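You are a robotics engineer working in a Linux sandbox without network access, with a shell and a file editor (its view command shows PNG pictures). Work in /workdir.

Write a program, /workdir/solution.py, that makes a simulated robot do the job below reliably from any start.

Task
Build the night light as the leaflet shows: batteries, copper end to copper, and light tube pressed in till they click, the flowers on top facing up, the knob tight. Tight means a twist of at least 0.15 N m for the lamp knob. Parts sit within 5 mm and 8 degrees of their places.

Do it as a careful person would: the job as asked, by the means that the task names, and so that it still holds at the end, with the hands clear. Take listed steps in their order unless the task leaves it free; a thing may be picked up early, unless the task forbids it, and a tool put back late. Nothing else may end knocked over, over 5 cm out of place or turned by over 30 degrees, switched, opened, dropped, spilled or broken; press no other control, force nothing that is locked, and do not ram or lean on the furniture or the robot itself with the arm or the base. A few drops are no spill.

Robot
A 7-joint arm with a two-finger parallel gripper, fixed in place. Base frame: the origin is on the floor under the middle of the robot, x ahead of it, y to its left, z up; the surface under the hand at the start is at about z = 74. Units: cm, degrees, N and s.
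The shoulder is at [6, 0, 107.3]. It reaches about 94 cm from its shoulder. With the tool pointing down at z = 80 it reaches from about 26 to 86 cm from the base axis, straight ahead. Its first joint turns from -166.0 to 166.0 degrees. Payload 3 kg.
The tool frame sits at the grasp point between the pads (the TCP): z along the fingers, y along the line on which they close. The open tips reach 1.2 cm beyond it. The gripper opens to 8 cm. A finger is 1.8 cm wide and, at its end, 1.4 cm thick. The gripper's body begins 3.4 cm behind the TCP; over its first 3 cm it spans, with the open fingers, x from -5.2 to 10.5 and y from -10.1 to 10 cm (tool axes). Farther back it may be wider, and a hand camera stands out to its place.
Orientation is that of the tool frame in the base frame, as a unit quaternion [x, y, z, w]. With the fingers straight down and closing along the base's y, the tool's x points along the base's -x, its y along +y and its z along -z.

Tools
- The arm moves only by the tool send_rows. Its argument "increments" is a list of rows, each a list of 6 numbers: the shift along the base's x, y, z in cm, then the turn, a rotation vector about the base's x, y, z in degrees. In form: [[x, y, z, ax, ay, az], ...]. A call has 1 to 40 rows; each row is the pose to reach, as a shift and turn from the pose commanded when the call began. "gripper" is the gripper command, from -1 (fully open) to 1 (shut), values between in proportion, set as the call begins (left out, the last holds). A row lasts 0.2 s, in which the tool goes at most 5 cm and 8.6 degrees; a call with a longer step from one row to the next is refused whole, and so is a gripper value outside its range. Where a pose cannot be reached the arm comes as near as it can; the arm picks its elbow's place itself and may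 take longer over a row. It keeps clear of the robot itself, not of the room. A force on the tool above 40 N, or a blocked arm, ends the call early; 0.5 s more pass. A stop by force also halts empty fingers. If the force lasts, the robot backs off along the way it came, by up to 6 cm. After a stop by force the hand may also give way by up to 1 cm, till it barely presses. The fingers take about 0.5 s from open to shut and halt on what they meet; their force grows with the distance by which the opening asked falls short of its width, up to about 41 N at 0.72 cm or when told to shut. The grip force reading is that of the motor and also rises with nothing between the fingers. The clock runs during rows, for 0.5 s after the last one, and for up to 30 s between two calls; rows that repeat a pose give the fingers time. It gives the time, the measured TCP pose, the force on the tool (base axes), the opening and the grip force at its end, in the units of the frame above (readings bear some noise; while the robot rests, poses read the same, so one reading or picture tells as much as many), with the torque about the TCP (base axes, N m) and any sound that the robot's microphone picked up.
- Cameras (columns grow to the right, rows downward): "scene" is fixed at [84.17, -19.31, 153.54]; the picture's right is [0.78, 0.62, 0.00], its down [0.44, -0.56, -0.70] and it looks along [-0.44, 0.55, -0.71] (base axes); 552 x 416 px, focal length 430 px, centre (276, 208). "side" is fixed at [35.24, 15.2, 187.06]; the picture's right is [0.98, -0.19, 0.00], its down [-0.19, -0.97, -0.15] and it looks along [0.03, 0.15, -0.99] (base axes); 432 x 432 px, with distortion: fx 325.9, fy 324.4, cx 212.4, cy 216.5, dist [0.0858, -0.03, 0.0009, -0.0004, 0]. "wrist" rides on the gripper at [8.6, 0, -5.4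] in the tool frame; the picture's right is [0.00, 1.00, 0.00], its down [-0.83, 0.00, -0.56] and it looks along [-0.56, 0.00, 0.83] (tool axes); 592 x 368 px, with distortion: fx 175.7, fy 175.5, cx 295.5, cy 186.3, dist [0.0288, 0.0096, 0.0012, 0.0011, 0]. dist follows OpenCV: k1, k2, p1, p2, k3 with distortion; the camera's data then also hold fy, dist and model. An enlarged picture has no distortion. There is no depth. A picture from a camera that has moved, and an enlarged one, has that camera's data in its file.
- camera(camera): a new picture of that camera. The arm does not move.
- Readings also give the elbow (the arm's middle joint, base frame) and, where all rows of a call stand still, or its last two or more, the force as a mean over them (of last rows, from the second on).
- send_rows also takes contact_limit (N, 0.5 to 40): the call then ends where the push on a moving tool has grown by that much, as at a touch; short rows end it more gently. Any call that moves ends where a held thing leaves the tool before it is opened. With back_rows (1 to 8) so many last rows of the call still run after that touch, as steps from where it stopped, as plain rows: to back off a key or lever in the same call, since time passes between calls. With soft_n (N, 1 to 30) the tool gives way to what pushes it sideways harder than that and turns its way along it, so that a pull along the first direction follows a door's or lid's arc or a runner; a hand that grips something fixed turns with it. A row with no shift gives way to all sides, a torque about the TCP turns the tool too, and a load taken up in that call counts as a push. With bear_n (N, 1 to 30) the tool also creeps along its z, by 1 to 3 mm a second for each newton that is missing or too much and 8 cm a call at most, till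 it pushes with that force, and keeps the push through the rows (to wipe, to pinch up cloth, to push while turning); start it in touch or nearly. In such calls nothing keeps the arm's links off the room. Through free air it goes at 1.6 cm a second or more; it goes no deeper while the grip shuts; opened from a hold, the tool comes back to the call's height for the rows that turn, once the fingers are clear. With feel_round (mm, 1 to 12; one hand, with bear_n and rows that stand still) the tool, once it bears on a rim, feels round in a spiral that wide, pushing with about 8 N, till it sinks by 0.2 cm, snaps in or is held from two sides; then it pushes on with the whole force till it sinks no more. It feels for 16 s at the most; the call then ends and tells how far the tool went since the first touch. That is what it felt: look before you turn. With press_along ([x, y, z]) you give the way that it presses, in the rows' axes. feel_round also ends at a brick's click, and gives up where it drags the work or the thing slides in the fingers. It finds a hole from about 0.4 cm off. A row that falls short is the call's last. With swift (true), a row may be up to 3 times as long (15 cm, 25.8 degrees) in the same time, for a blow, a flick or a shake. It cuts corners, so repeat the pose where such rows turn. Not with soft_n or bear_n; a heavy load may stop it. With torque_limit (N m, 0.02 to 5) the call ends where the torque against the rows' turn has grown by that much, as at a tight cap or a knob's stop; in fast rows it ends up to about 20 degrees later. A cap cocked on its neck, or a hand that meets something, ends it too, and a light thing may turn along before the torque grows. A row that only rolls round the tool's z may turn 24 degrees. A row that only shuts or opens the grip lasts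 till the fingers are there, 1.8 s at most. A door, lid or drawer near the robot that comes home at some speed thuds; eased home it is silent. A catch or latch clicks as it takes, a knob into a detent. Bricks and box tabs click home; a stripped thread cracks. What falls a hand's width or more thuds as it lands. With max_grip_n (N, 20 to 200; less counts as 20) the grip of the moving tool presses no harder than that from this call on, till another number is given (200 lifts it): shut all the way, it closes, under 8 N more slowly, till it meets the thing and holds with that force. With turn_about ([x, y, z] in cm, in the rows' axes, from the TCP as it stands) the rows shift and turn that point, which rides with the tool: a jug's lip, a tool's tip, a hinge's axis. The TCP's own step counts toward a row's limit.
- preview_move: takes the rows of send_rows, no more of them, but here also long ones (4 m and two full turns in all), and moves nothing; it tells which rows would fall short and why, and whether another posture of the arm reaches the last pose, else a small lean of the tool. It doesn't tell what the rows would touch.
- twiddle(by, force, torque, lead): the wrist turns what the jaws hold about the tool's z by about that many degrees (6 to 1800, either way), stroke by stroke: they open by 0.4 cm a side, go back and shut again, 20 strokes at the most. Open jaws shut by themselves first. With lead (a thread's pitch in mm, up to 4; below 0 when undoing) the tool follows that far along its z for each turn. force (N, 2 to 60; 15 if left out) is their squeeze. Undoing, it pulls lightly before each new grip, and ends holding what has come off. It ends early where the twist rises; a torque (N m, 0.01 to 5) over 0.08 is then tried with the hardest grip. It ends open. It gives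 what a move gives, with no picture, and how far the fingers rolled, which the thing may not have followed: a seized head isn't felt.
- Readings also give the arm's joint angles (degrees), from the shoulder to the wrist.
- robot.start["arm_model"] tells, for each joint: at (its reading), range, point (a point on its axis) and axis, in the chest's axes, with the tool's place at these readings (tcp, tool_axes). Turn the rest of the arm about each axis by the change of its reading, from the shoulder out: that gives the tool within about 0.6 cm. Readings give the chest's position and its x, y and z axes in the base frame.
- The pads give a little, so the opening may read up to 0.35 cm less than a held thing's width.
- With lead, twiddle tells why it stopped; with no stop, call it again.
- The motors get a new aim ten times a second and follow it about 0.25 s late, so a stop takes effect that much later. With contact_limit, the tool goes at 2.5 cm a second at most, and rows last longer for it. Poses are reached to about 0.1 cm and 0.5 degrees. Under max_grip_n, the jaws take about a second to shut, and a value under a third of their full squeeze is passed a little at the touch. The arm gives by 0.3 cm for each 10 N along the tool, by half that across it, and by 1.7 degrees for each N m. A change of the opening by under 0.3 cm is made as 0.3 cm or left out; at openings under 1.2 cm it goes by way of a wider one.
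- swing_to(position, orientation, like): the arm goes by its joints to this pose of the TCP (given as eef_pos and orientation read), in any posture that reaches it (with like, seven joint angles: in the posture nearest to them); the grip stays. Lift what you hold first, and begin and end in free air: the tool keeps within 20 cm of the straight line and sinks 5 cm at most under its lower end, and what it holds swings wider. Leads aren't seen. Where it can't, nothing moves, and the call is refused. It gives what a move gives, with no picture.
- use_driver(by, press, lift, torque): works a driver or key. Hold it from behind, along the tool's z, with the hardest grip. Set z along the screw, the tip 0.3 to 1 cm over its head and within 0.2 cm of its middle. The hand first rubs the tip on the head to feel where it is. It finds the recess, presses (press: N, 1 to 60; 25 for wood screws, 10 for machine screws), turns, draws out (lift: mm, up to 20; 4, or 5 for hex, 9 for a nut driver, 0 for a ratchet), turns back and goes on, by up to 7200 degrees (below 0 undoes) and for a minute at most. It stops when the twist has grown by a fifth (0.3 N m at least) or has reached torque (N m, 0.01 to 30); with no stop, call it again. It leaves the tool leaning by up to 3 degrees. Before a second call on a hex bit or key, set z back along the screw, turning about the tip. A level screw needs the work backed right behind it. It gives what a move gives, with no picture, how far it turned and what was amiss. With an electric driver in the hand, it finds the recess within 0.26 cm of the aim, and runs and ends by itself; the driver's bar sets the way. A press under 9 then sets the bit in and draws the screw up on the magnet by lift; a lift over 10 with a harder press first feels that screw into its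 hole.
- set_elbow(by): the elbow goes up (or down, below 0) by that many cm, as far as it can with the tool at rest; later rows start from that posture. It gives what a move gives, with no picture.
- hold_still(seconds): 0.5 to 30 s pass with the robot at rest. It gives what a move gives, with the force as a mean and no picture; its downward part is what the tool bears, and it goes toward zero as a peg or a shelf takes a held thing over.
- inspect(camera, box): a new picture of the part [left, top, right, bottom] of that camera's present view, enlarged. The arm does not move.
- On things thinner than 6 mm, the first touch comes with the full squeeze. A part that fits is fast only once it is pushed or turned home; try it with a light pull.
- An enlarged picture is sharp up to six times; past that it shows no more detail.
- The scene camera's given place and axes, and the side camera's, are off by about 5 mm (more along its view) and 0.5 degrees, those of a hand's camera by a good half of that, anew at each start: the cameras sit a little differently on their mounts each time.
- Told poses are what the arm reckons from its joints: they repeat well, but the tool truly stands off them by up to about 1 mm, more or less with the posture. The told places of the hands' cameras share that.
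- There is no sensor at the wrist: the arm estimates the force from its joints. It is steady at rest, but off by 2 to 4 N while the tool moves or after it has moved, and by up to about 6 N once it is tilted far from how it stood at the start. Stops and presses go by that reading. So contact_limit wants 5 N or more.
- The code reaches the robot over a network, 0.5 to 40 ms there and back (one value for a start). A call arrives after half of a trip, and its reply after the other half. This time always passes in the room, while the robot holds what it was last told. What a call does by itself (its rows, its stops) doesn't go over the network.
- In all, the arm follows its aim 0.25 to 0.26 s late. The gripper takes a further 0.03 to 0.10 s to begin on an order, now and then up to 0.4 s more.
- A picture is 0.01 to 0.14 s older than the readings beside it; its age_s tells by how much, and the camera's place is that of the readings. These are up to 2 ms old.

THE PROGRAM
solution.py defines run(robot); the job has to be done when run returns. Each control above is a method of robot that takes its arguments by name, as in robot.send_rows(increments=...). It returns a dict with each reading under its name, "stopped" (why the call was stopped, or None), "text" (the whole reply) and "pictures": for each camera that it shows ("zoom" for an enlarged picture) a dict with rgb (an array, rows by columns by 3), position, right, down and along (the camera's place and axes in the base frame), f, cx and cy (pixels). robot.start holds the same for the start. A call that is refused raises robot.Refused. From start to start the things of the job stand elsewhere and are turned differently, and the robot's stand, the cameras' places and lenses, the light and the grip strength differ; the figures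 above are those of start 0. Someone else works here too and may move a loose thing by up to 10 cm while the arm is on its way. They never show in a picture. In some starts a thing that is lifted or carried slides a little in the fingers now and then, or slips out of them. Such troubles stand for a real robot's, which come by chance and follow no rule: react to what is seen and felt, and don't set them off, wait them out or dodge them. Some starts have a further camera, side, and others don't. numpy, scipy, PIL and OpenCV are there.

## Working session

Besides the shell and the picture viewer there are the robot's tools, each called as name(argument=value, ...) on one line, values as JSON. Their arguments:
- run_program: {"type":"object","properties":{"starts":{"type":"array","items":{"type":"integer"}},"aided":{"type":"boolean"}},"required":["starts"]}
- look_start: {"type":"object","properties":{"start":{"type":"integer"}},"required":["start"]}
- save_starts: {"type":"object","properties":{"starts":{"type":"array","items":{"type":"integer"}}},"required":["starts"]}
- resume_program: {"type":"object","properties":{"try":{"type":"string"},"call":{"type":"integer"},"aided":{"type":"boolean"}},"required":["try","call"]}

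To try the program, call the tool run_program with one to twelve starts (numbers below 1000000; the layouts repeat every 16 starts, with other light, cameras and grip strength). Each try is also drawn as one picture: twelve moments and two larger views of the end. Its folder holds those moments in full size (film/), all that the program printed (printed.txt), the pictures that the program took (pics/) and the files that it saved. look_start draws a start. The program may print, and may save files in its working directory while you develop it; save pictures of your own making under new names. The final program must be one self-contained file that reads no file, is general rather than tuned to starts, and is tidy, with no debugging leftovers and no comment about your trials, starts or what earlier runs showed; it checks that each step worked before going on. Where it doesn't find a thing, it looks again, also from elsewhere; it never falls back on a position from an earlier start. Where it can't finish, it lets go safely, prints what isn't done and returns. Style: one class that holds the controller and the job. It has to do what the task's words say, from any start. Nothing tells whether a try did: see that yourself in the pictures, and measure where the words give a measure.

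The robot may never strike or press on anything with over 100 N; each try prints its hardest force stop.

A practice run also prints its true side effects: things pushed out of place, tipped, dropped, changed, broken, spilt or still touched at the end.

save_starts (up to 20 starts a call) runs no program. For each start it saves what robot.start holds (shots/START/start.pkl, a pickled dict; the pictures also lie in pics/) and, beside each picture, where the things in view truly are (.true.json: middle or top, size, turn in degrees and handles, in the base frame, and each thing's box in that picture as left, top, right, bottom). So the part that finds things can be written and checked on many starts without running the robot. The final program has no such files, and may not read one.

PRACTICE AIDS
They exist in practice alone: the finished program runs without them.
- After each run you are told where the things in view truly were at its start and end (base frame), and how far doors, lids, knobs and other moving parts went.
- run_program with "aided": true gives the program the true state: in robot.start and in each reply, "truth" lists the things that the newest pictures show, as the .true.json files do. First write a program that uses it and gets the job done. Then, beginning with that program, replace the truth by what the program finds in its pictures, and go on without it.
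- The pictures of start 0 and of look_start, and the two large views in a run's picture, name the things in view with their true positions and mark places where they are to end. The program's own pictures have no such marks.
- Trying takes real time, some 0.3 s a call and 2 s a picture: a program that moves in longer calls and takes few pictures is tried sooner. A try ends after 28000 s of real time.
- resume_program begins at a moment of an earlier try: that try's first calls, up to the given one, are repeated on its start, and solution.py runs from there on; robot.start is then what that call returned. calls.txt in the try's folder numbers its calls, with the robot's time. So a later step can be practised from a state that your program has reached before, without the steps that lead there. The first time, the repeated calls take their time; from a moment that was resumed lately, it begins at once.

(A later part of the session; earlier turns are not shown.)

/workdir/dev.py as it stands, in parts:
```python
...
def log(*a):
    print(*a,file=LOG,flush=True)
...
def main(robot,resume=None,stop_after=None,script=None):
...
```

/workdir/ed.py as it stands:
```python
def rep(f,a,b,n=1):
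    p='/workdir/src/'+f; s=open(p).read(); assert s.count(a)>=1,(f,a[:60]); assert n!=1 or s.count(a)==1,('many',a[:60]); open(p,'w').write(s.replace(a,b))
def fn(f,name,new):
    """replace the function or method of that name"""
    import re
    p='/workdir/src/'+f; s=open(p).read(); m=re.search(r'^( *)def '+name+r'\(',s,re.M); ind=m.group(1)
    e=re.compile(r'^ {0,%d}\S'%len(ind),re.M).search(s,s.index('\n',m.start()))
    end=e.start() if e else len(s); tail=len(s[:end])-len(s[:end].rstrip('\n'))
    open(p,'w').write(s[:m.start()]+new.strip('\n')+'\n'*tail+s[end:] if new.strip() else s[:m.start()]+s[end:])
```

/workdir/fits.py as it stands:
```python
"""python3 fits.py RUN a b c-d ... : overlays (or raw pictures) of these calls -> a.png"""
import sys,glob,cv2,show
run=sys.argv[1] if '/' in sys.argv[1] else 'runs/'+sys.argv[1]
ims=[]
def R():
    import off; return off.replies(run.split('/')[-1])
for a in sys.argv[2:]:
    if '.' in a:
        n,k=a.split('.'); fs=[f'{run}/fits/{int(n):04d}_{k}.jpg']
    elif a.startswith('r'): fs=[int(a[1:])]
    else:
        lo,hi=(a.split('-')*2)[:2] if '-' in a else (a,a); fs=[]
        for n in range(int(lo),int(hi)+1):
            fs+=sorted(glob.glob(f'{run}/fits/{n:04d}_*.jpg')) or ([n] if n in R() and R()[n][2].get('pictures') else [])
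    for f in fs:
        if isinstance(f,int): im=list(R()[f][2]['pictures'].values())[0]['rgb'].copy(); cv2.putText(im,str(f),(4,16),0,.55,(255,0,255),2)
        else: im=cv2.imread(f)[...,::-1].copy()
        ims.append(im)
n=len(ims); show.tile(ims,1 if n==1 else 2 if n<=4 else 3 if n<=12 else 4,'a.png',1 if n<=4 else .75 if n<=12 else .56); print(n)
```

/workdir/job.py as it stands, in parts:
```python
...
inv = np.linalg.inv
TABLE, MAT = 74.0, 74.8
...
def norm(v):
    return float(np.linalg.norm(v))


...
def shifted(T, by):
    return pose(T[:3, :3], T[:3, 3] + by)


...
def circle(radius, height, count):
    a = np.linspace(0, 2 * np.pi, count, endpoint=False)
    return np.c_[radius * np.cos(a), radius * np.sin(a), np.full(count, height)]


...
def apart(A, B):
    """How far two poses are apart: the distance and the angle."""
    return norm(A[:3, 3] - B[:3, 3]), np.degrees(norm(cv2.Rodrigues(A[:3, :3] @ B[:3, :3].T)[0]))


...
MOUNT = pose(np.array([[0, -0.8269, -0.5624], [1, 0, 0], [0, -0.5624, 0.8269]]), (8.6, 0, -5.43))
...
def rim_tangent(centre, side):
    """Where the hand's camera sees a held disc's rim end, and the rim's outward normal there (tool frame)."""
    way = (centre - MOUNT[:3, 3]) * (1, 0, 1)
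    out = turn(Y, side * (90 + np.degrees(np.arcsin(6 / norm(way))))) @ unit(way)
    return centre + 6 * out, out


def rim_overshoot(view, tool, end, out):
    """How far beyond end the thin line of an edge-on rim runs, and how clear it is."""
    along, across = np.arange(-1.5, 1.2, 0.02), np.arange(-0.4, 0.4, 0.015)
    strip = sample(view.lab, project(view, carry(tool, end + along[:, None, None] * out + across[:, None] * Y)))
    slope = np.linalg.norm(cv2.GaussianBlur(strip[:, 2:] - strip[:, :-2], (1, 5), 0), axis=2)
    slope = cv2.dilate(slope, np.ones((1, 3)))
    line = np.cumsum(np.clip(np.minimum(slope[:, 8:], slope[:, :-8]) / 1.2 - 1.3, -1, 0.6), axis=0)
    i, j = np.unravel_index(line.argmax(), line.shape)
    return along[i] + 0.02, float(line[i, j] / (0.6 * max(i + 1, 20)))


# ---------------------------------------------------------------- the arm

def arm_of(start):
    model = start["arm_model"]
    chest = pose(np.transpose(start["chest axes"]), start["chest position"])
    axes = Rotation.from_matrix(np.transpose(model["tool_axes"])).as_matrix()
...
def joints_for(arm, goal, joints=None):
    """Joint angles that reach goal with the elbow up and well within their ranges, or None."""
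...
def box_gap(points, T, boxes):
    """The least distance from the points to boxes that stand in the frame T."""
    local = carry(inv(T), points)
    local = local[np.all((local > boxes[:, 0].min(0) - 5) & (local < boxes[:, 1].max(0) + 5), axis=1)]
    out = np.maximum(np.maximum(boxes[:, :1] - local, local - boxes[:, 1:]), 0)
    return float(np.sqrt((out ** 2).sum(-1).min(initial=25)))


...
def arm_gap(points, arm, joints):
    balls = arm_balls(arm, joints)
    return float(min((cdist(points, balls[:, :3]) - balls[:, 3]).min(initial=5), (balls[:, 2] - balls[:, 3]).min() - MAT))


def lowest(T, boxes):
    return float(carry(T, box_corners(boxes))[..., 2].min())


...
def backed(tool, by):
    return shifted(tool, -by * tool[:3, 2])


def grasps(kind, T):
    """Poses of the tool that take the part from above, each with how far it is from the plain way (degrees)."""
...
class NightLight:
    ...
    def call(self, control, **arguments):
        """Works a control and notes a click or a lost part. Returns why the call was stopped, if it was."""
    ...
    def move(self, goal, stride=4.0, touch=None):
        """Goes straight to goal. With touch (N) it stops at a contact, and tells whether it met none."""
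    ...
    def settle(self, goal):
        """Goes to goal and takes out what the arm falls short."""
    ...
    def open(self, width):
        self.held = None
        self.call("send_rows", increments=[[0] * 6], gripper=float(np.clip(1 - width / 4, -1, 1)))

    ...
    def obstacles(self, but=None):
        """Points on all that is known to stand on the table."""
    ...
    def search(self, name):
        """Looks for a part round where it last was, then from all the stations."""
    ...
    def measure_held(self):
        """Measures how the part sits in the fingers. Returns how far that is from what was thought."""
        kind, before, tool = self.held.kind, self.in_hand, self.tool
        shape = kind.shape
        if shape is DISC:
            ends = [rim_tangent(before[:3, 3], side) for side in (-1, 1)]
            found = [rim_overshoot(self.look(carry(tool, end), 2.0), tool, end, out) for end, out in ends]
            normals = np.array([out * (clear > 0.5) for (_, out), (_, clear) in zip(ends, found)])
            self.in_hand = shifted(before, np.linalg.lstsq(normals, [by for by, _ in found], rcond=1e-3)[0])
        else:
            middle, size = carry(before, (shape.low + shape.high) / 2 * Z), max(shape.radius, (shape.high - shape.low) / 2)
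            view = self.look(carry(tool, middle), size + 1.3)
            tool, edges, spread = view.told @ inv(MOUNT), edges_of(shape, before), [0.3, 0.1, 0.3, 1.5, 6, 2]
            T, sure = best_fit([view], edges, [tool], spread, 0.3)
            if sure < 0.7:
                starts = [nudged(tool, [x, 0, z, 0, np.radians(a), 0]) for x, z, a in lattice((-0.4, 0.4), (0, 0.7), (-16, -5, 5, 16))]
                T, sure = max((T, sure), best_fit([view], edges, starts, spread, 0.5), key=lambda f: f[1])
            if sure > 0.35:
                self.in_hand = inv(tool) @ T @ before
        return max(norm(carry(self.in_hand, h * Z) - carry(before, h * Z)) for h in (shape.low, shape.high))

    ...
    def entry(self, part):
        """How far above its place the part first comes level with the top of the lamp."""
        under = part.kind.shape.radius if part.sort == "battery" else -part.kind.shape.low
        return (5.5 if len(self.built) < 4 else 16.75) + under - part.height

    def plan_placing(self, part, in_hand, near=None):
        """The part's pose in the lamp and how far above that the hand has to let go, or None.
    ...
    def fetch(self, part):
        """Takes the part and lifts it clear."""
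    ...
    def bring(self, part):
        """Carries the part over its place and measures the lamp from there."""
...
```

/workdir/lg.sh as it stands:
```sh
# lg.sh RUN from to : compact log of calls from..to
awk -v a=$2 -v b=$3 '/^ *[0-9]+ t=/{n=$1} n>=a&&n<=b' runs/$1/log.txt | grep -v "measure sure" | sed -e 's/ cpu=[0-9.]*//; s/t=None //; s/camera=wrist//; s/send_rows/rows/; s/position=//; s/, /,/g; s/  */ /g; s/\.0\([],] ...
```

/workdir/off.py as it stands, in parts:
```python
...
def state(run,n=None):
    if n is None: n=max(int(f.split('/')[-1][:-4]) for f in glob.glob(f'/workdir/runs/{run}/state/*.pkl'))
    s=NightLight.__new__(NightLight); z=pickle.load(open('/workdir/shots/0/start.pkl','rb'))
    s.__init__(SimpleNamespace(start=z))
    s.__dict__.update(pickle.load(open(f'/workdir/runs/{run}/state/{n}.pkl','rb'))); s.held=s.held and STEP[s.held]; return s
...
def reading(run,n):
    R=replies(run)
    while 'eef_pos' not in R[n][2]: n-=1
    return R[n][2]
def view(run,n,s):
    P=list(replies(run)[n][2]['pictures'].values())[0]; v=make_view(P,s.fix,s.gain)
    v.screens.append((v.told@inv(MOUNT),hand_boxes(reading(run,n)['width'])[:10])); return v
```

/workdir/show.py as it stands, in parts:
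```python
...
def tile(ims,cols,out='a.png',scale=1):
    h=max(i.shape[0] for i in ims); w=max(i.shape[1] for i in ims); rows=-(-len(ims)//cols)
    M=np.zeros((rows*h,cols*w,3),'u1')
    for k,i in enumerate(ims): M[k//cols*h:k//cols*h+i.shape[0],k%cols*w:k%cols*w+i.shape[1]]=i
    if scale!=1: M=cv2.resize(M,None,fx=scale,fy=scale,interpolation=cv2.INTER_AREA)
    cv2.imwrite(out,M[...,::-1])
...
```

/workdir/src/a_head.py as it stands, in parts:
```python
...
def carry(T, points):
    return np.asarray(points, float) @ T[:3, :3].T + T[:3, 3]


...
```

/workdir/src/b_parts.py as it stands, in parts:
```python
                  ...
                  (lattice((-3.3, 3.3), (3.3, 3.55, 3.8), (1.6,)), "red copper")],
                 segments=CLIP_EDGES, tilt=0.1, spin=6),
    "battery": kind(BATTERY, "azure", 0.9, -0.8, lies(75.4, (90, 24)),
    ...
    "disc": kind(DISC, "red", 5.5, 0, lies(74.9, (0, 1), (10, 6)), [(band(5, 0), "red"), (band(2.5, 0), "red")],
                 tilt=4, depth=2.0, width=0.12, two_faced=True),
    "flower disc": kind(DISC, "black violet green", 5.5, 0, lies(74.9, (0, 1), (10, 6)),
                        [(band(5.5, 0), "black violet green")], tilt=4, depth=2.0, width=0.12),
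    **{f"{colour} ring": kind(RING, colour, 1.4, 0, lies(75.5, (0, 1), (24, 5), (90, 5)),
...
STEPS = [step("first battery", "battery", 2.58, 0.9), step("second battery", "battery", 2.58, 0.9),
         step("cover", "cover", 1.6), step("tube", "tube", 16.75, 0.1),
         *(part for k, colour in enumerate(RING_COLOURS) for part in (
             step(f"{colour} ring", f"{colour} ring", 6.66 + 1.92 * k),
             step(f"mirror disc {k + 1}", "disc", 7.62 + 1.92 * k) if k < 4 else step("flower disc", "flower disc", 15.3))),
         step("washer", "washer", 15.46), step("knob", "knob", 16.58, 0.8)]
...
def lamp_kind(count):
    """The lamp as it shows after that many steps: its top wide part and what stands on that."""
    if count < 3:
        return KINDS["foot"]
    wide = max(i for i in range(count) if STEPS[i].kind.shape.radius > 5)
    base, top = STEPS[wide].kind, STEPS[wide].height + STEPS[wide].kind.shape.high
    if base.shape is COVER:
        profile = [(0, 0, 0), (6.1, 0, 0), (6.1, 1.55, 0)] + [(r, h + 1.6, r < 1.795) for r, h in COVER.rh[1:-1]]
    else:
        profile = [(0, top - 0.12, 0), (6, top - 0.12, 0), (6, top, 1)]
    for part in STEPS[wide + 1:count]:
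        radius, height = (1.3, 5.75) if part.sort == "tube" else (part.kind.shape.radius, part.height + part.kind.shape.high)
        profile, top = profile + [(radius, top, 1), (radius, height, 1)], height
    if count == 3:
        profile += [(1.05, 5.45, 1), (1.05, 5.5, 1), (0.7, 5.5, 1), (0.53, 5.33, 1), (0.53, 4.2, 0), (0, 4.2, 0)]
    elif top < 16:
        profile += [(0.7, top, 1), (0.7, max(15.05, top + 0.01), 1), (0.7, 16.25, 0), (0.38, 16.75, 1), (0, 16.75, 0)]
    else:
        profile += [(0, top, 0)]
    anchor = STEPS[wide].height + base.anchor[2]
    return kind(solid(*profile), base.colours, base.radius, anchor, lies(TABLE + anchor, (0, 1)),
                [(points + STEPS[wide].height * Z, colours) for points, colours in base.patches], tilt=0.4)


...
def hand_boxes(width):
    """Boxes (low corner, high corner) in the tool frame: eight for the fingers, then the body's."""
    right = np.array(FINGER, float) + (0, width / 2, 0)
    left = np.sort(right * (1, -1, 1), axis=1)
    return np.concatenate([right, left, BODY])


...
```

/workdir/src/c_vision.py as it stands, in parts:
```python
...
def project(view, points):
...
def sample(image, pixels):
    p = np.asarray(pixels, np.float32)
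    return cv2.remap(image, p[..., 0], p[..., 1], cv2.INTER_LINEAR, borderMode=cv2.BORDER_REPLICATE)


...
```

View /workdir/a.png

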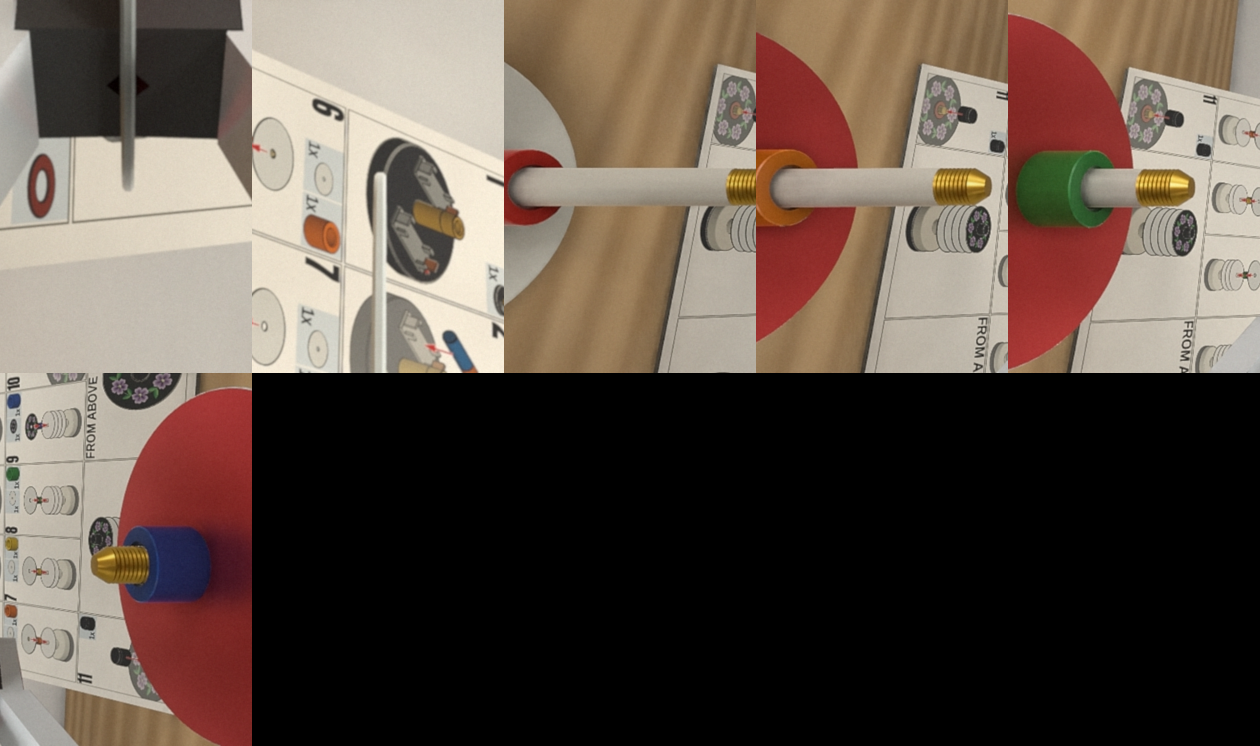

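```bash
cd /workdir && cat > t4.py <<'EOF'
from off import *
import re
def cases(run):
    L=open(f'runs/{run}/log.txt').read().split('\n'); s=state(run); out=[]
    for i,l in enumerate(L):
        if re.search(r'held (mirror|flower)',l) and 'inspect' in L[i-1]:
            n=int(L[i-1].split()[0]); c=np.array([float(v) for v in re.search(r'in_hand \[(.*?)\]',l).group(1).split()])
            e=np.array([float(v) for v in re.search(r'ERR \[(.*?)\]',l).group(1).split()])
            v=[view(run,k,s) for k in (n-1,n)]; tool=v[0].told@inv(MOUNT); out.append((run,n,v,tool,(c-tool[:3,:3].T@e)*(1,0,1)))
    return out
if __name__=='__main__':
    C=cases('021_start6')[:7]+cases('021_start5')[::3]; ims=[]
    for run,n,v,tool,c in C:
        for k,side in enumerate((-1,1)):
            end,out=rim_tangent(c,side); by,clear=rim_overshoot(v[k],tool,end,out)
            along, across = np.arange(-1.5, 1.2, 0.01), np.arange(-0.3, 0.3, 0.01)
            im=(sample(v[k].rgb, project(v[k], carry(tool, end + along[:, None, None] * out + across[:, None] * Y)))*255).astype('u1')
            y=int((by+1.5)*100); im[y:y+1,:12]=(255,0,0); im[y:y+1,-12:]=(255,0,0); im[150,:6]=(0,255,0); ims.append(im); print(f'{by:.2f}/{clear:.1f}',end=' ')
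        print('|',end=' ')
    show.tile(ims,16,'a.png',1.3)
EOF
python3 t4.py
```

```text
0.06/1.0 0.14/1.0 | 0.06/1.0 0.30/1.0 | 0.02/1.0 0.30/1.0 | 0.06/1.0 0.34/1.0 | 0.04/1.0 0.28/1.0 | 0.06/1.0 -0.02/1.0 | 0.02/1.0 0.02/1.0 | 0.08/1.0 -0.04/1.0 | 0.04/1.0 0.06/1.0 | 0.04/1.0 0.00/1.0 | 0.06/1.0 0.02/1.0 | 0.06/1.0 0.02/1.0 | 0.08/1.0 -0.04/1.0 | 0.08/1.0 -0.02/1.0 | 0.04/1.0 0.00/1.0 | 
```

View /workdir/a.png

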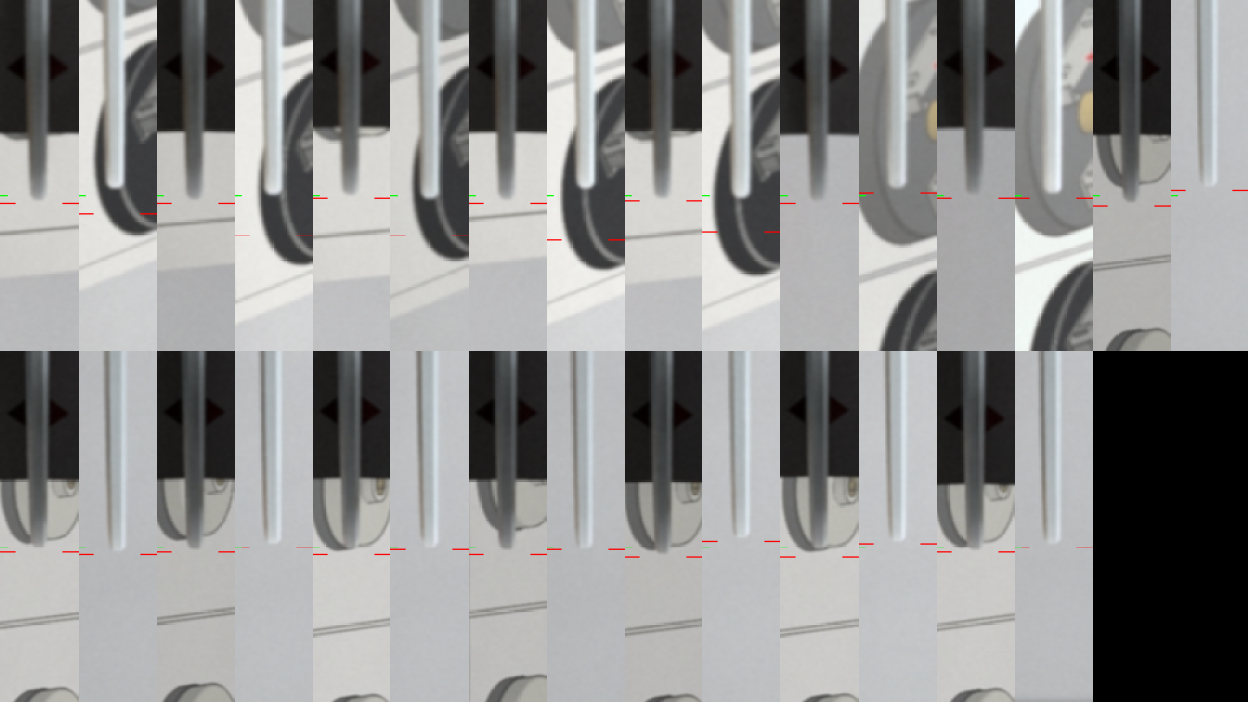

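```bash
cd /workdir && python3 - <<'EOF'
from ed import *
fn('d_find.py','rim_overshoot','''
def rim_overshoot(view, tool, end, out):
    """How far beyond end the thin line of an edge-on rim runs, or None: it ends with its edges or its colour."""
    along, across = np.arange(-1.4, 1.2, 0.02), np.arange(-0.4, 0.4, 0.015)
    strip = sample(view.lab, project(view, carry(tool, end + along[:, None, None] * out + across[:, None] * Y)))
    slope = np.linalg.norm(cv2.GaussianBlur(strip[:, 2:] - strip[:, :-2], (1, 5), 0), axis=2)
    slope = cv2.dilate(slope, np.ones((1, 3)))
    line = np.cumsum(np.clip(np.minimum(slope[:, 8:], slope[:, :-8]) / 1.2 - 1.3, -1, 0.6), axis=0)
    i, j = np.unravel_index(line.argmax(), line.shape)
    if line[i, j] < 0.3 * max(i + 1, 20) or i > len(along) - 8:
        return None
    middle = strip[:i + 8, j + 4:j + 7].mean(1)
    change = np.linalg.norm(middle[2:] - middle[:-2], axis=1)
    steps = [k for k in range(10, i + 3) if change[k] > max(5, 0.3 * change[10:].max()) and change[k] >= change[k:k + 3].max()]
    return along[steps[0] + 1] if steps else along[i] - 0.02
''')
s=open('t4.py').read().replace("by,clear=rim_overshoot(v[k],tool,end,out)","by=rim_overshoot(v[k],tool,end,out); by=-1.4 if by is None else by").replace("/{clear:.1f}","").replace("cases('021_start6')[:7]+cases('021_start5')[::3]","cases('021_start6')+cases('021_start5')+cases('021_start0')")
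open('t4.py','w').write(s)
rep('g_job.py','''            normals = np.array([out * (clear > 0.5) for (_, out), (_, clear) in zip(ends, found)])
            self.in_hand = shifted(before, np.linalg.lstsq(normals, [by for by, _ in found], rcond=1e-3)[0])
''','''            if None in found:
                raise RuntimeError("it has slid too far in the fingers")
            self.in_hand = shifted(before, np.linalg.lstsq([out for _, out in ends], found, rcond=1e-3)[0])
''')
rep('b_parts.py','tilt=4, depth=2.0, width=0.12, two_faced=True','tilt=4, depth=2.6, width=0.12, two_faced=True')
rep('b_parts.py','tilt=4, depth=2.0, width=0.12)','tilt=4, depth=2.6, width=0.12)')
rep('b_parts.py','for points, colours in base.patches], tilt=0.4)','for points, colours in base.patches], tilt=0.01)')
rep('b_parts.py','tilt=0.1, spin=6','tilt=0.01, spin=6')
EOF
sh build.sh; python3 t4.py
cat > solution.py <<'EOF'
import sys
sys.path.insert(0,'/workdir')
import dev,pickle
from job import *
def script(s):
    part=STEPS[len(s.built)]
    s.fetch(part); near=s.bring(part); entry=s.entry(part)
    seat,release=s.plan_placing(part,s.in_hand,near); print('release',release,'lamp',s.lamp[:3,3])
    def F(): return np.array(s.reading['force'])
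    for mode in ('plain','dither','soft'):
        for off in ((0,0,0),(0.2,0,0),(0,-0.2,0),(-.25,.2,0)):
            s.move(shifted(seat@inv(s.in_hand),(entry+1.2)*Z),1.0); s.measure_held()
            near=shifted(seat@inv(s.in_hand),np.array(off)); s.settle(shifted(near,(entry+.35)*Z)); F0=F(); tr=[]
            def note(): tr.append(f'{(s.tool-near)[2,3]-entry:.2f} {np.round(F()-F0).astype(int)} w{s.reading["width"]}')
            if mode=='plain': s.move(shifted(near,(entry-1.5)*Z),0.2,touch=12); note()
            elif mode=='soft':
                s.call('send_rows',increments=[[0,0,-.2*k,0,0,0] for k in range(1,10)],contact_limit=12,soft_n=2); note(); tr.append(str(np.round((s.tool-near)[:2,3],2))+str(round(apart(s.tool,near)[1],1)))
            else:
                for k in range(4):
                    rows=np.c_[np.vstack([circle(.15,0,6),[0,0,0]])[:,:2],-np.linspace(.05,.35,7),np.zeros((7,3))]
                    s.call('send_rows',increments=rows.tolist()); note()
                    if F()[2]-F0[2]>8: break
            if (s.tool-near)[2,3]<entry-.8: s.move(shifted(s.tool,-2*Z),.3,touch=8); note()
            print(mode,off,' | '.join(tr))
            s.move(shifted(s.tool,(entry+1.2-(s.tool-near)[2,3])*Z),.5)
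def run(robot):
    import os
    n={'022':174,'023':388}[os.getcwd().split('/')[-1][:3]]
    dev.main(robot,('021_start5',n),script=script)
EOF
```

```text
0.02 -0.06 | 0.02 0.00 | -0.02 0.02 | 0.02 -0.52 | 0.00 0.02 | 0.02 -0.06 | -0.02 -0.02 | -0.04 0.02 | 0.02 -0.06 | 0.02 -0.04 | 0.02 0.00 | 0.04 -0.06 | -0.02 -0.02 | 0.00 -0.04 | 0.00 0.04 | 0.02 -0.04 | 0.04 0.04 | 0.02 -0.02 | 0.02 0.00 | 0.04 0.00 | 0.02 0.00 | -0.02 0.02 | 0.04 0.00 | 0.02 0.02 | 0.00 -0.06 | 0.02 0.02 | 0.04 -0.06 | 0.06 0.00 | 0.06 0.00 | 0.04 -0.04 | 0.00 0.04 | -0.06 0.08 | 0.00 -0.02 | -0.02 -0.02 | -0.86 0.06 | -1.14 0.04 | -1.06 0.02 | -1.10 0.04 | -1.02 0.00 | -1.06 0.04 | 
```

resume_program(try="021_start5", call=174, aided=true)

```text
start 5: the program ran to its end; ended at 370 s after 108 calls; force stops 0; side effects: lamp disc0 is still touched; picture: runs/022_start5/film.png
truly, at the start (base frame, cm): lamp foot middle [48.2, 46.4, 76.7], turned -1.0 degrees; battery cover middle [21.8, 82.3, 76.7], turned 86.0 degrees; red ring middle [56.0, 23.2, 75.7], turned 103.0 degrees; mirror disc middle [66.1, 7.8, 81.2], turned -40.0 degrees; orange ring middle [73.1, 34.4, 75.7], turned -40.0 degrees; mirror disc middle [69.7, 12.0, 81.2], turned -40.0 degrees; yellow ring middle [65.3, 32.8, 75.7], turned 101.0 degrees; mirror disc middle [73.4, 16.3, 81.2], turned -40.0 degrees; green ring middle [63.9, 22.0, 75.7], turned -139.0 degrees; mirror disc middle [77.0, 20.6, 81.2], turned -40.0 degrees; blue ring middle [58.2, 9.4, 75.7], turned 80.0 degrees; violet flower disc middle [80.6, 24.8, 81.2], turned -40.0 degrees; fibre washer middle [16.5, 65.5, 75.9], turned -48.0 degrees; lamp battery middle [12.8, 63.5, 75.5], turned 35.0 degrees; lamp battery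 middle [7.5, 69.2, 75.5], turned 102.0 degrees; light tube middle [24.6, 58.6, 81.3], turned -48.0 degrees
truly, at the end (base frame, cm): lamp foot middle [48.2, 46.4, 76.7], turned -1.0 degrees; battery cover middle [48.2, 46.4, 77.5], turned 54.0 degrees; red ring middle [48.1, 46.4, 80.7], turned 126.0 degrees; mirror disc middle [48.0, 46.4, 92.1], turned 12.0 degrees; orange ring middle [73.1, 34.4, 75.7], turned -40.0 degrees; mirror disc middle [69.7, 12.0, 81.2], turned -40.0 degrees; yellow ring middle [65.3, 32.8, 75.7], turned 101.0 degrees; mirror disc middle [73.4, 16.3, 81.2], turned -40.0 degrees; green ring middle [63.9, 22.0, 75.7], turned -139.0 degrees; mirror disc middle [77.0, 20.6, 81.2], turned -40.0 degrees; blue ring middle [58.2, 9.4, 75.7], turned 80.0 degrees; violet flower disc middle [80.6, 24.8, 81.2], turned -40.0 degrees; fibre washer middle [16.5, 65.5, 75.9], turned -48.0 degrees; lamp battery middle [44.9, 46.5, 76.6], turned 0.0 degrees; lamp battery middle [51.5, 46.3, 76.6], turned -1.0 degrees; light tube middle [48.2, 46.4, 84.6], turned -60.0 degrees
release 4.039999999999983 lamp [48.23 46.42 74.05]
plain (0, 0, 0) -1.42 [1 0 0] w0.09 | -3.45 [0 0 1] w0.09
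plain (0.2, 0, 0) -0.54 [-1 -1  3] w0.09
plain (0, -0.2, 0) -1.44 [0 2 0] w0.09 | -3.48 [0 2 2] w0.09
plain (-0.25, 0.2, 0) -0.54 [ 0 -2  2] w0.09
dither (0, 0, 0) 0.07 [-2  0 -1] w0.09 | -0.29 [-1  0 -1] w0.09 | -0.69 [-2  0 -1] w0.09 | -0.99 [0 0 1] w0.09 | -3.02 [-1 -2  1] w0.09
dither (0.2, 0, 0) 0.03 [-1  0 -1] w0.09 | -0.33 [-1  1  0] w0.09 | -0.59 [-4  0  3] w0.09 | -1.03 [-5  0  1] w0.09 | -3.03 [-4  0  1] w0.09
dither (0, -0.2, 0) 0.01 [ 0 -1  0] w0.09 | -0.32 [ 0 -2  1] w0.09 | -0.57 [0 0 3] w0.09 | -1.06 [0 0 0] w0.09 | -3.02 [-1 -1  1] w0.09
dither (-0.25, 0.2, 0) -0.04 [1 1 0] w0.09 | -0.32 [2 1 3] w0.09 | -0.54 [4 1 6] w0.09 | -1.09 [ 4 -1  2] w0.09 | -3.06 [ 5 -1  2] w0.09
soft (0, 0, 0) -1.47 [ 1  1 -2] w0.09 | [ 0.04 -0.01]1.2 | -3.45 [ 1  3 -2] w0.09
soft (0.2, 0, 0) -0.61 [ 1 -2 -2] w0.09 | [-0.12 -0.08]1.6
soft (0, -0.2, 0) -1.49 [1 2 0] w0.09 | [-0.05  0.07]0.1 | -3.47 [1 1 0] w0.09
soft (-0.25, 0.2, 0) -1.47 [3 0 2] w0.09 | [ 0.08 -0.17]0.4 | -3.43 [ 3 -3  2] w0.09
calls 282 time 369.5
```

```bash
cd /workdir; grep "=== do first" runs/021_start4/log.txt | head -2; sh lg.sh 021_start4 44 70 150 | grep -v "^ *[0-9]* inspect\|fit[0-9] measure score"
```

```text
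=== do first battery (state 41)
=== do first battery (state 76)
 remember first battery [21.4 48.74 75.56] axis [-0.55 -0.84 -0.01] | ERR [-0.07 0.09 0.06] truth yaw 147.0 tilt 9
 45 t=50.2 rows n=3 to=[0.02,-0.13,-5.53,0.14,-0.22,-0.47] -> p=[21.51,48.73,79.85] F=[0.2,-0.8,0.6] w=6.8 
 remember first battery [21.46 48.73 75.61] axis [-0.56 -0.83 -0.02] | ERR [-0. 0.08 0.11] truth yaw 147.0 tilt 9
 47 t=51.1 rows n=1 to=[0.04,-0.02,-1.19,0.25,-0.26,0.11] -> p=[21.56,48.71,78.66] F=[-0.1,-1.9,0.1] w=6.8 
 48 t=52.9 rows n=6 to=[-0.01,0,-2.2,-0.03,0.42,0.11] contact_limit=6 -> p=[21.54,48.69,76.5] F=[1.1,-1.5,0.5] w=6.8 
 49 t=54.3 rows n=1 to=[0,0,0,0,0,0] gripper=1.0 max_grip_n=200 -> p=[21.5,48.68,76.52] F=[0,-0.7,-1.4] w=4.96 
 50 t=55.9 rows n=5 to=[0,0,3,0,0,0] -> p=[21.53,48.66,79.45] F=[0.1,-0.7,-0.5] w=4.96 
 51 t=56.6 rows n=1 to=[0,0,3,0,0,0] -> p=[21.49,48.68,82.46] F=[0.4,-0.4,1.1] w=4.96 
 52 t=61.2 swing_to [19.1,41,94.5] like=[69,-8,3,149,1,39,-75] -> p=[19.02,41.06,94.51] F=[-0.4,-1.6,-0.5] w=4.96 
 53 t=64.9 swing_to [61.7,44.1,86] like=[19,46,24,86,-21,53,-203] -> p=[61.76,44.05,86.02] F=[-0.3,-2.2,0.8] w=4.96 
 fit0 measure_lamp score 0.63 at [60.6 40.51 73.99] axis [-0. -0. 1.]
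 lamp ok [60.6 40.51 73.99] yaw -107.4 tilt 0.07 | ERR [ 0. -0.09 -2.71] truth yaw -108.0 tilt 0
 55 t=67.0 rows n=2 to=[-0.07,-0.48,-3.71,0.25,0.09,-0.36] -> p=[61.6,43.58,82.34] F=[0.2,-2,0.6] w=4.96 
 fit0 measure_held score 0.82 at [61.56 43.67 82.09] axis [-0.01 0.01 -1. ]
 held first battery moved 0.26 in_hand [ 0.06 -0.04 1.14] axis [-0.01 1. 0.01] | ERR [-0.1 0.12 0.08] truth yaw -107.0 tilt 10
 57 t=67.9 rows n=1 to=[0.02,-0.04,-1.21,-0.49,-0.51,0.25] -> p=[61.64,43.54,81.05] F=[0.4,-1.8,0.9] w=4.96 
 58 t=70.6 rows n=9 to=[-0.02,0,-2.42,0.13,-0.19,0.41] contact_limit=6 -> p=[61.68,43.55,78.94] F=[-1.1,-1.1,2.1] w=4.96 stopped in row 9: the force o
 59 t=71.5 rows n=1 to=[0,0,0,0,0,0] gripper=-0.43 -> p=[61.68,43.54,78.94] F=[-0.8,-1.1,1.5] w=5.68 
 60 t=72.3 rows n=1 to=[0,0,2.5,0,0,0] -> p=[61.65,43.51,81.42] F=[-1.2,-1.5,0.3] w=5.68 
 61 t=73.2 rows n=1 to=[0,0,0,0,0,0] gripper=1.0 max_grip_n=200 -> p=[61.66,43.52,81.44] F=[-1.8,-1.7,0.2] w=0.0 
 62 t=74.0 rows n=1 to=[-0.05,0.08,-1.95,0.16,0.55,-0] -> p=[61.58,43.68,79.48] F=[1.2,-0.9,3] w=0.0 
 63 t=74.9 rows n=2 to=[0,0,-0.25,0,0,0] -> p=[61.56,43.67,79.4] F=[-1.3,-1.2,4.5] w=0.0 
 64 t=75.8 rows n=2 to=[0,0,-0.25,0,0,0] -> p=[61.57,43.72,79.39] F=[-1.6,-0.1,7.2] w=0.0 
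 65 t=76.8 rows n=2 to=[0,0,-0.25,0,0,0] -> p=[61.59,43.73,79.37] F=[-3.5,-1.7,12.6] w=0.0 
 66 t=77.7 rows n=2 to=[0,0,-0.25,0,0,0] -> p=[61.62,43.82,79.37] F=[-3.9,-0.9,15.8] w=0.0 
 67 t=78.6 rows n=2 to=[0,0,-0.25,0,0,0] -> p=[61.64,43.86,79.36] F=[-5.3,-2.3,19.5] w=0.0 
 68 t=79.6 rows n=2 to=[0,0,-0.25,0,0,0] -> p=[61.64,43.88,79.32] F=[-6.4,-2.4,24.6] w=0.0 
 69 t=80.5 rows n=2 to=[0,0,-0.25,0,0,0] -> p=[61.65,43.9,79.31] F=[-4.6,-2.3,23.1] w=0.0 
 70 t=81.4 rows n=2 to=[0,0,-0.25,0,0,0] -> p=[61.66,43.92,79.31] F=[-5.3,-3.5,26.6] w=0.0 
```

```bash
cd /workdir && python3 fits.py 021_start4 46 54 56 78-80; sh lg.sh 021_start4 71 76 220
```

```text
5
 71 t=82.5 rows n=2 to=[0,0,-0.25,0,0,0] -> p=[61.72,44.07,79.45] F=[-0.1,0.4,3.2] w=0.0 stopped in row 2: the force on the tool passed its limit at 43 N (the readings are from af 
 72 t=83.5 rows n=2 to=[0,0,-0.25,0,0,0] -> p=[61.74,44.11,79.4] F=[-1.5,-0.5,9.4] w=0.0 
 73 t=84.4 rows n=2 to=[0,0,-0.25,0,0,0] -> p=[61.78,44.14,79.37] F=[-3.6,-1.9,14.7] w=0.0 
 74 t=85.3 rows n=1 to=[0,0,2.64,0,0,0] -> p=[61.8,44.02,81.37] F=[-0.6,-1,0.8] w=0.0 
!!! first battery it did not click
 75 t=86.2 rows n=1 to=[0,0,0,0,0,0] gripper=0.7 -> p=[61.76,44.02,81.36] F=[0.3,-0.2,1.5] w=1.2 
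 76 t=90.0 rows n=9 to=[0,0,8,0,0,0] contact_limit=15 -> p=[61.79,44.04,89.41] F=[-0.6,-2.1,1.5] w=1.2 
=== do first battery (state 76)
```

View /workdir/a.png

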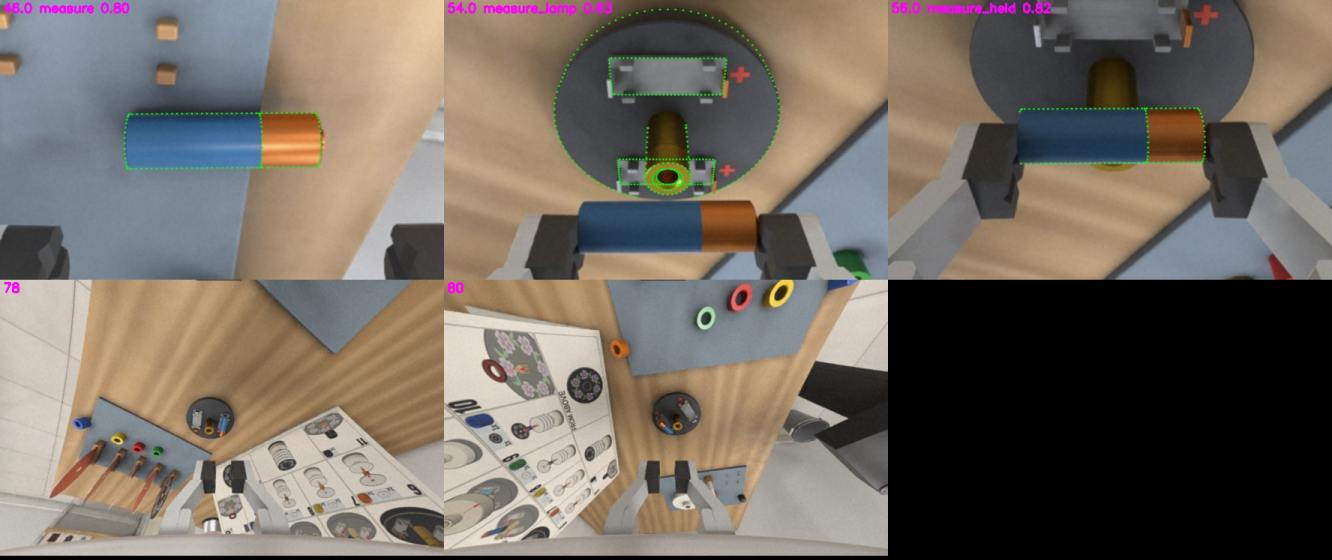

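```bash
cd /workdir && cat > t5.py <<'EOF'
from off import *
def why(s,part):
    kind,T=part.kind,s.loose[part.name]; print(part.name,T[:3,3],T[:3,2])
    points, skin = s.obstacles(part.name), carry(T, kind.shape.skin); ground = TABLE if skin[:, 2].min() < MAT - 0.35 else MAT
    for tool,a in grasps(kind,T)[::2]:
        boxes = hand_boxes(max(1.3, kind.width + .8)); short=max(0, ground + 0.12 - lowest(tool, boxes[:8])) / -tool[2, 2]; tool=backed(tool,short)
        j=joints_for(s.arm,tool)
        print(a,f'short {short:.2f} low {lowest(tool,boxes[8:]):.1f} room {min(box_gap(points, backed(tool, by), boxes) for by in (0, 1.5, 4, 9)):.2f}', None if j is None else round(arm_gap(points,s.arm,j),1), s.plan_placing(part,inv(tool)@T) is not None)
for r in ('021_start2','021_start3'):
    s=state(r); why(s,STEPS[len(s.built)]); print(s.loose['tube'][:3,3])
EOF
python3 t5.py
```

```text
second battery [31.08 68.97 75.53] [-0.86 -0.51 -0.01]
48 short 0.48 low 71.6 room 0.00 3.0 True
24 short 0.12 low 76.4 room 0.00 2.5 True
0 short 0.00 low 79.7 room 0.00 3.6 True
24 short 0.12 low 78.3 room 0.00 None True
48 short 0.48 low 75.4 room 0.00 None True
36 short 0.29 low 74.0 room 0.00 None True
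12 short 0.00 low 78.8 room 0.00 None True
12 short 0.00 low 79.2 room 0.00 2.7 True
36 short 0.29 low 76.9 room 0.00 3.0 True
[25.35 59.88 87.7 ]
second battery [25.47 56.33 75.62] [-1.   -0.02 -0.  ]
48 short 0.31 low 71.6 room 0.00 4.1 True
24 short 0.00 low 76.4 room 0.00 0.7 True
0 short 0.00 low 79.9 room 0.00 0.3 True
24 short 0.00 low 78.3 room 0.03 3.4 True
48 short 0.31 low 75.4 room 0.05 5.0 True
36 short 0.15 low 74.0 room 0.03 5.0 True
12 short 0.00 low 78.9 room 0.00 1.6 True
12 short 0.00 low 79.3 room 0.00 -0.1 True
36 short 0.15 low 76.9 room 0.00 2.2 True
[20.28 54.22 87.58]
```

```bash
cd /workdir && sh lg.sh 021_start5 544 552 230; sh lg.sh 021_start5 143 148 150 | grep -v inspect; grep -A2 "^ 552\|^ 527\|^ 506\|^ 464\|^ 227" runs/021_start5/log.txt | grep -v inspect | cut -c1-100
```

```text
 544 inspect 
 fit0 measure_held score 0.69 at [48.16 46.5 93.62] axis [ 0.01 0. -1. ]
 fit1 measure_held score 0.69 at [48.17 46.5 93.62] axis [ 0.01 0. -1. ]
 held knob moved 0.10 in_hand [ 0.09 -0.01 0.63] axis [ 0.01 0. -1. ]
 545 t=687.4 rows n=1 to=[0.08,-0.04,-0.75,-0.37,0.92,-0.01] -> p=[48.26,46.44,92.77] F=[0.8,-1.3,0.8] w=2.7 
 546 t=688.8 rows n=3 to=[-0.01,0.01,-0.87,0.15,-0.23,-0.01] contact_limit=6 -> p=[48.35,46.54,92.04] F=[0.5,0.2,1.2] w=2.7 stopped in row 3: the force on the tool changed by as much as was asked
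 547 t=752.1 twiddle by=900 force=15 torque=0.25 lead=1.5 -> p=[48.23,46.38,91.9] F=[0.4,-0.3,0] w=4.26 fingers rolled: 900.0 strokes: 7
 548 t=815.9 twiddle by=900 force=15 torque=0.25 lead=1.5 -> p=[48.18,46.36,91.47] F=[-0.5,-0.7,0] w=4.15 fingers rolled: 900.0 strokes: 7
 549 t=854.8 twiddle by=900 force=15 torque=0.25 lead=1.5 -> p=[48.2,46.4,91.42] F=[-0.3,-0.2,0.3] w=4.15 the twist at the wrist rose to the torque asked for fingers rolled: 386.0 strokes: 5
 550 t=856.0 rows n=1 to=[0,0,0,0,0,0] gripper=0.03 -> p=[48.2,46.41,91.43] F=[-0.3,-0.1,0.3] w=3.83 
 551 t=857.0 rows n=2 to=[0,0,5.3,0,0,0] -> p=[48.18,46.39,96.66] F=[-0.1,-0.8,-0.2] w=3.83 
 552 inspect 
 fit0 measure score 0.60 at [48.19 46.35 90.61] axis [0. 0.01 1. ]
 fit0 measure_held score 0.75 at [48.1 46.41 90.73] axis [-0.01 -0.01 -1. ]
 held tube moved 0.20 in_hand [ 0.09 -0.01 -2.52] axis [-0.01 -0. -1. ] | ERR [ 0.06 0.07 -0.03] truth yaw -60.0 tilt 0
 144 t=186.2 rows n=1 to=[0.07,-0,-0.77,0.3,-0.65,-0.01] -> p=[48.29,46.43,89.94] F=[-0.4,-1.4,1.3] w=1.3 
 145 t=187.9 rows n=6 to=[-0.06,-0,-1.6,-0.23,-0.01,-0.01] contact_limit=6 -> p=[48.22,46.41,88.45] F=[0.6,-1.2,5.1] w=1.3 
 146 t=188.8 rows n=2 to=[0,0,-0.25,0,0,0] -> p=[48.24,46.43,88.44] F=[0,-1.9,8.3] w=1.3 
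 147 t=189.9 rows n=2 to=[0,0,-0.25,0,0,0] -> p=[48.25,46.55,88.4] F=[-0.9,-3.1,14.5] w=1.3 
 148 t=190.9 rows n=2 to=[0,0,-0.25,0,0,0] -> p=[48.25,46.56,88.39] F=[0,-2.8,16.2] w=1.3 
 227 t=283.6 cpu=0.0 send_rows n=2 to=[0.0, 0.0, 7.12, 0.0, 0.0, 0.0] -> p=[49.33, 37.99, 95.76] F=[
       fit0 measure score 0.77 at [48.27 46.56 81.53] axis [ 0.  0. -1.]
--
 464 t=566.6 cpu=0.0 send_rows n=2 to=[0.0, 0.0, 7.57, 0.0, 0.0, 0.0] -> p=[49.72, 37.98, 95.8] F=[0
       fit0 measure score 0.72 at [48.26 46.49 87.31] axis [ 0.  0. -1.]
--
 506 t=627.0 cpu=0.0 send_rows n=2 to=[0.0, 0.0, 5.91, 0.0, 0.0, 0.0] -> p=[40.09, 43.62, 95.82] F=[
       fit0 measure score 0.76 at [48.22 46.51 89.2 ] axis [-0.  0.  1.]
--
 527 t=660.8 cpu=0.0 send_rows n=2 to=[0.0, 0.0, 5.16, 0.0, 0.0, 0.0] -> p=[48.1, 46.29, 95.81] F=[0
       fit0 measure score 0.65 at [48.23 46.41 89.43] axis [0.02 0.03 1.  ]
--
       fit0 measure score 0.60 at [48.19 46.35 90.61] axis [0.   0.01 1.  ]
       measure sure 0.60
```

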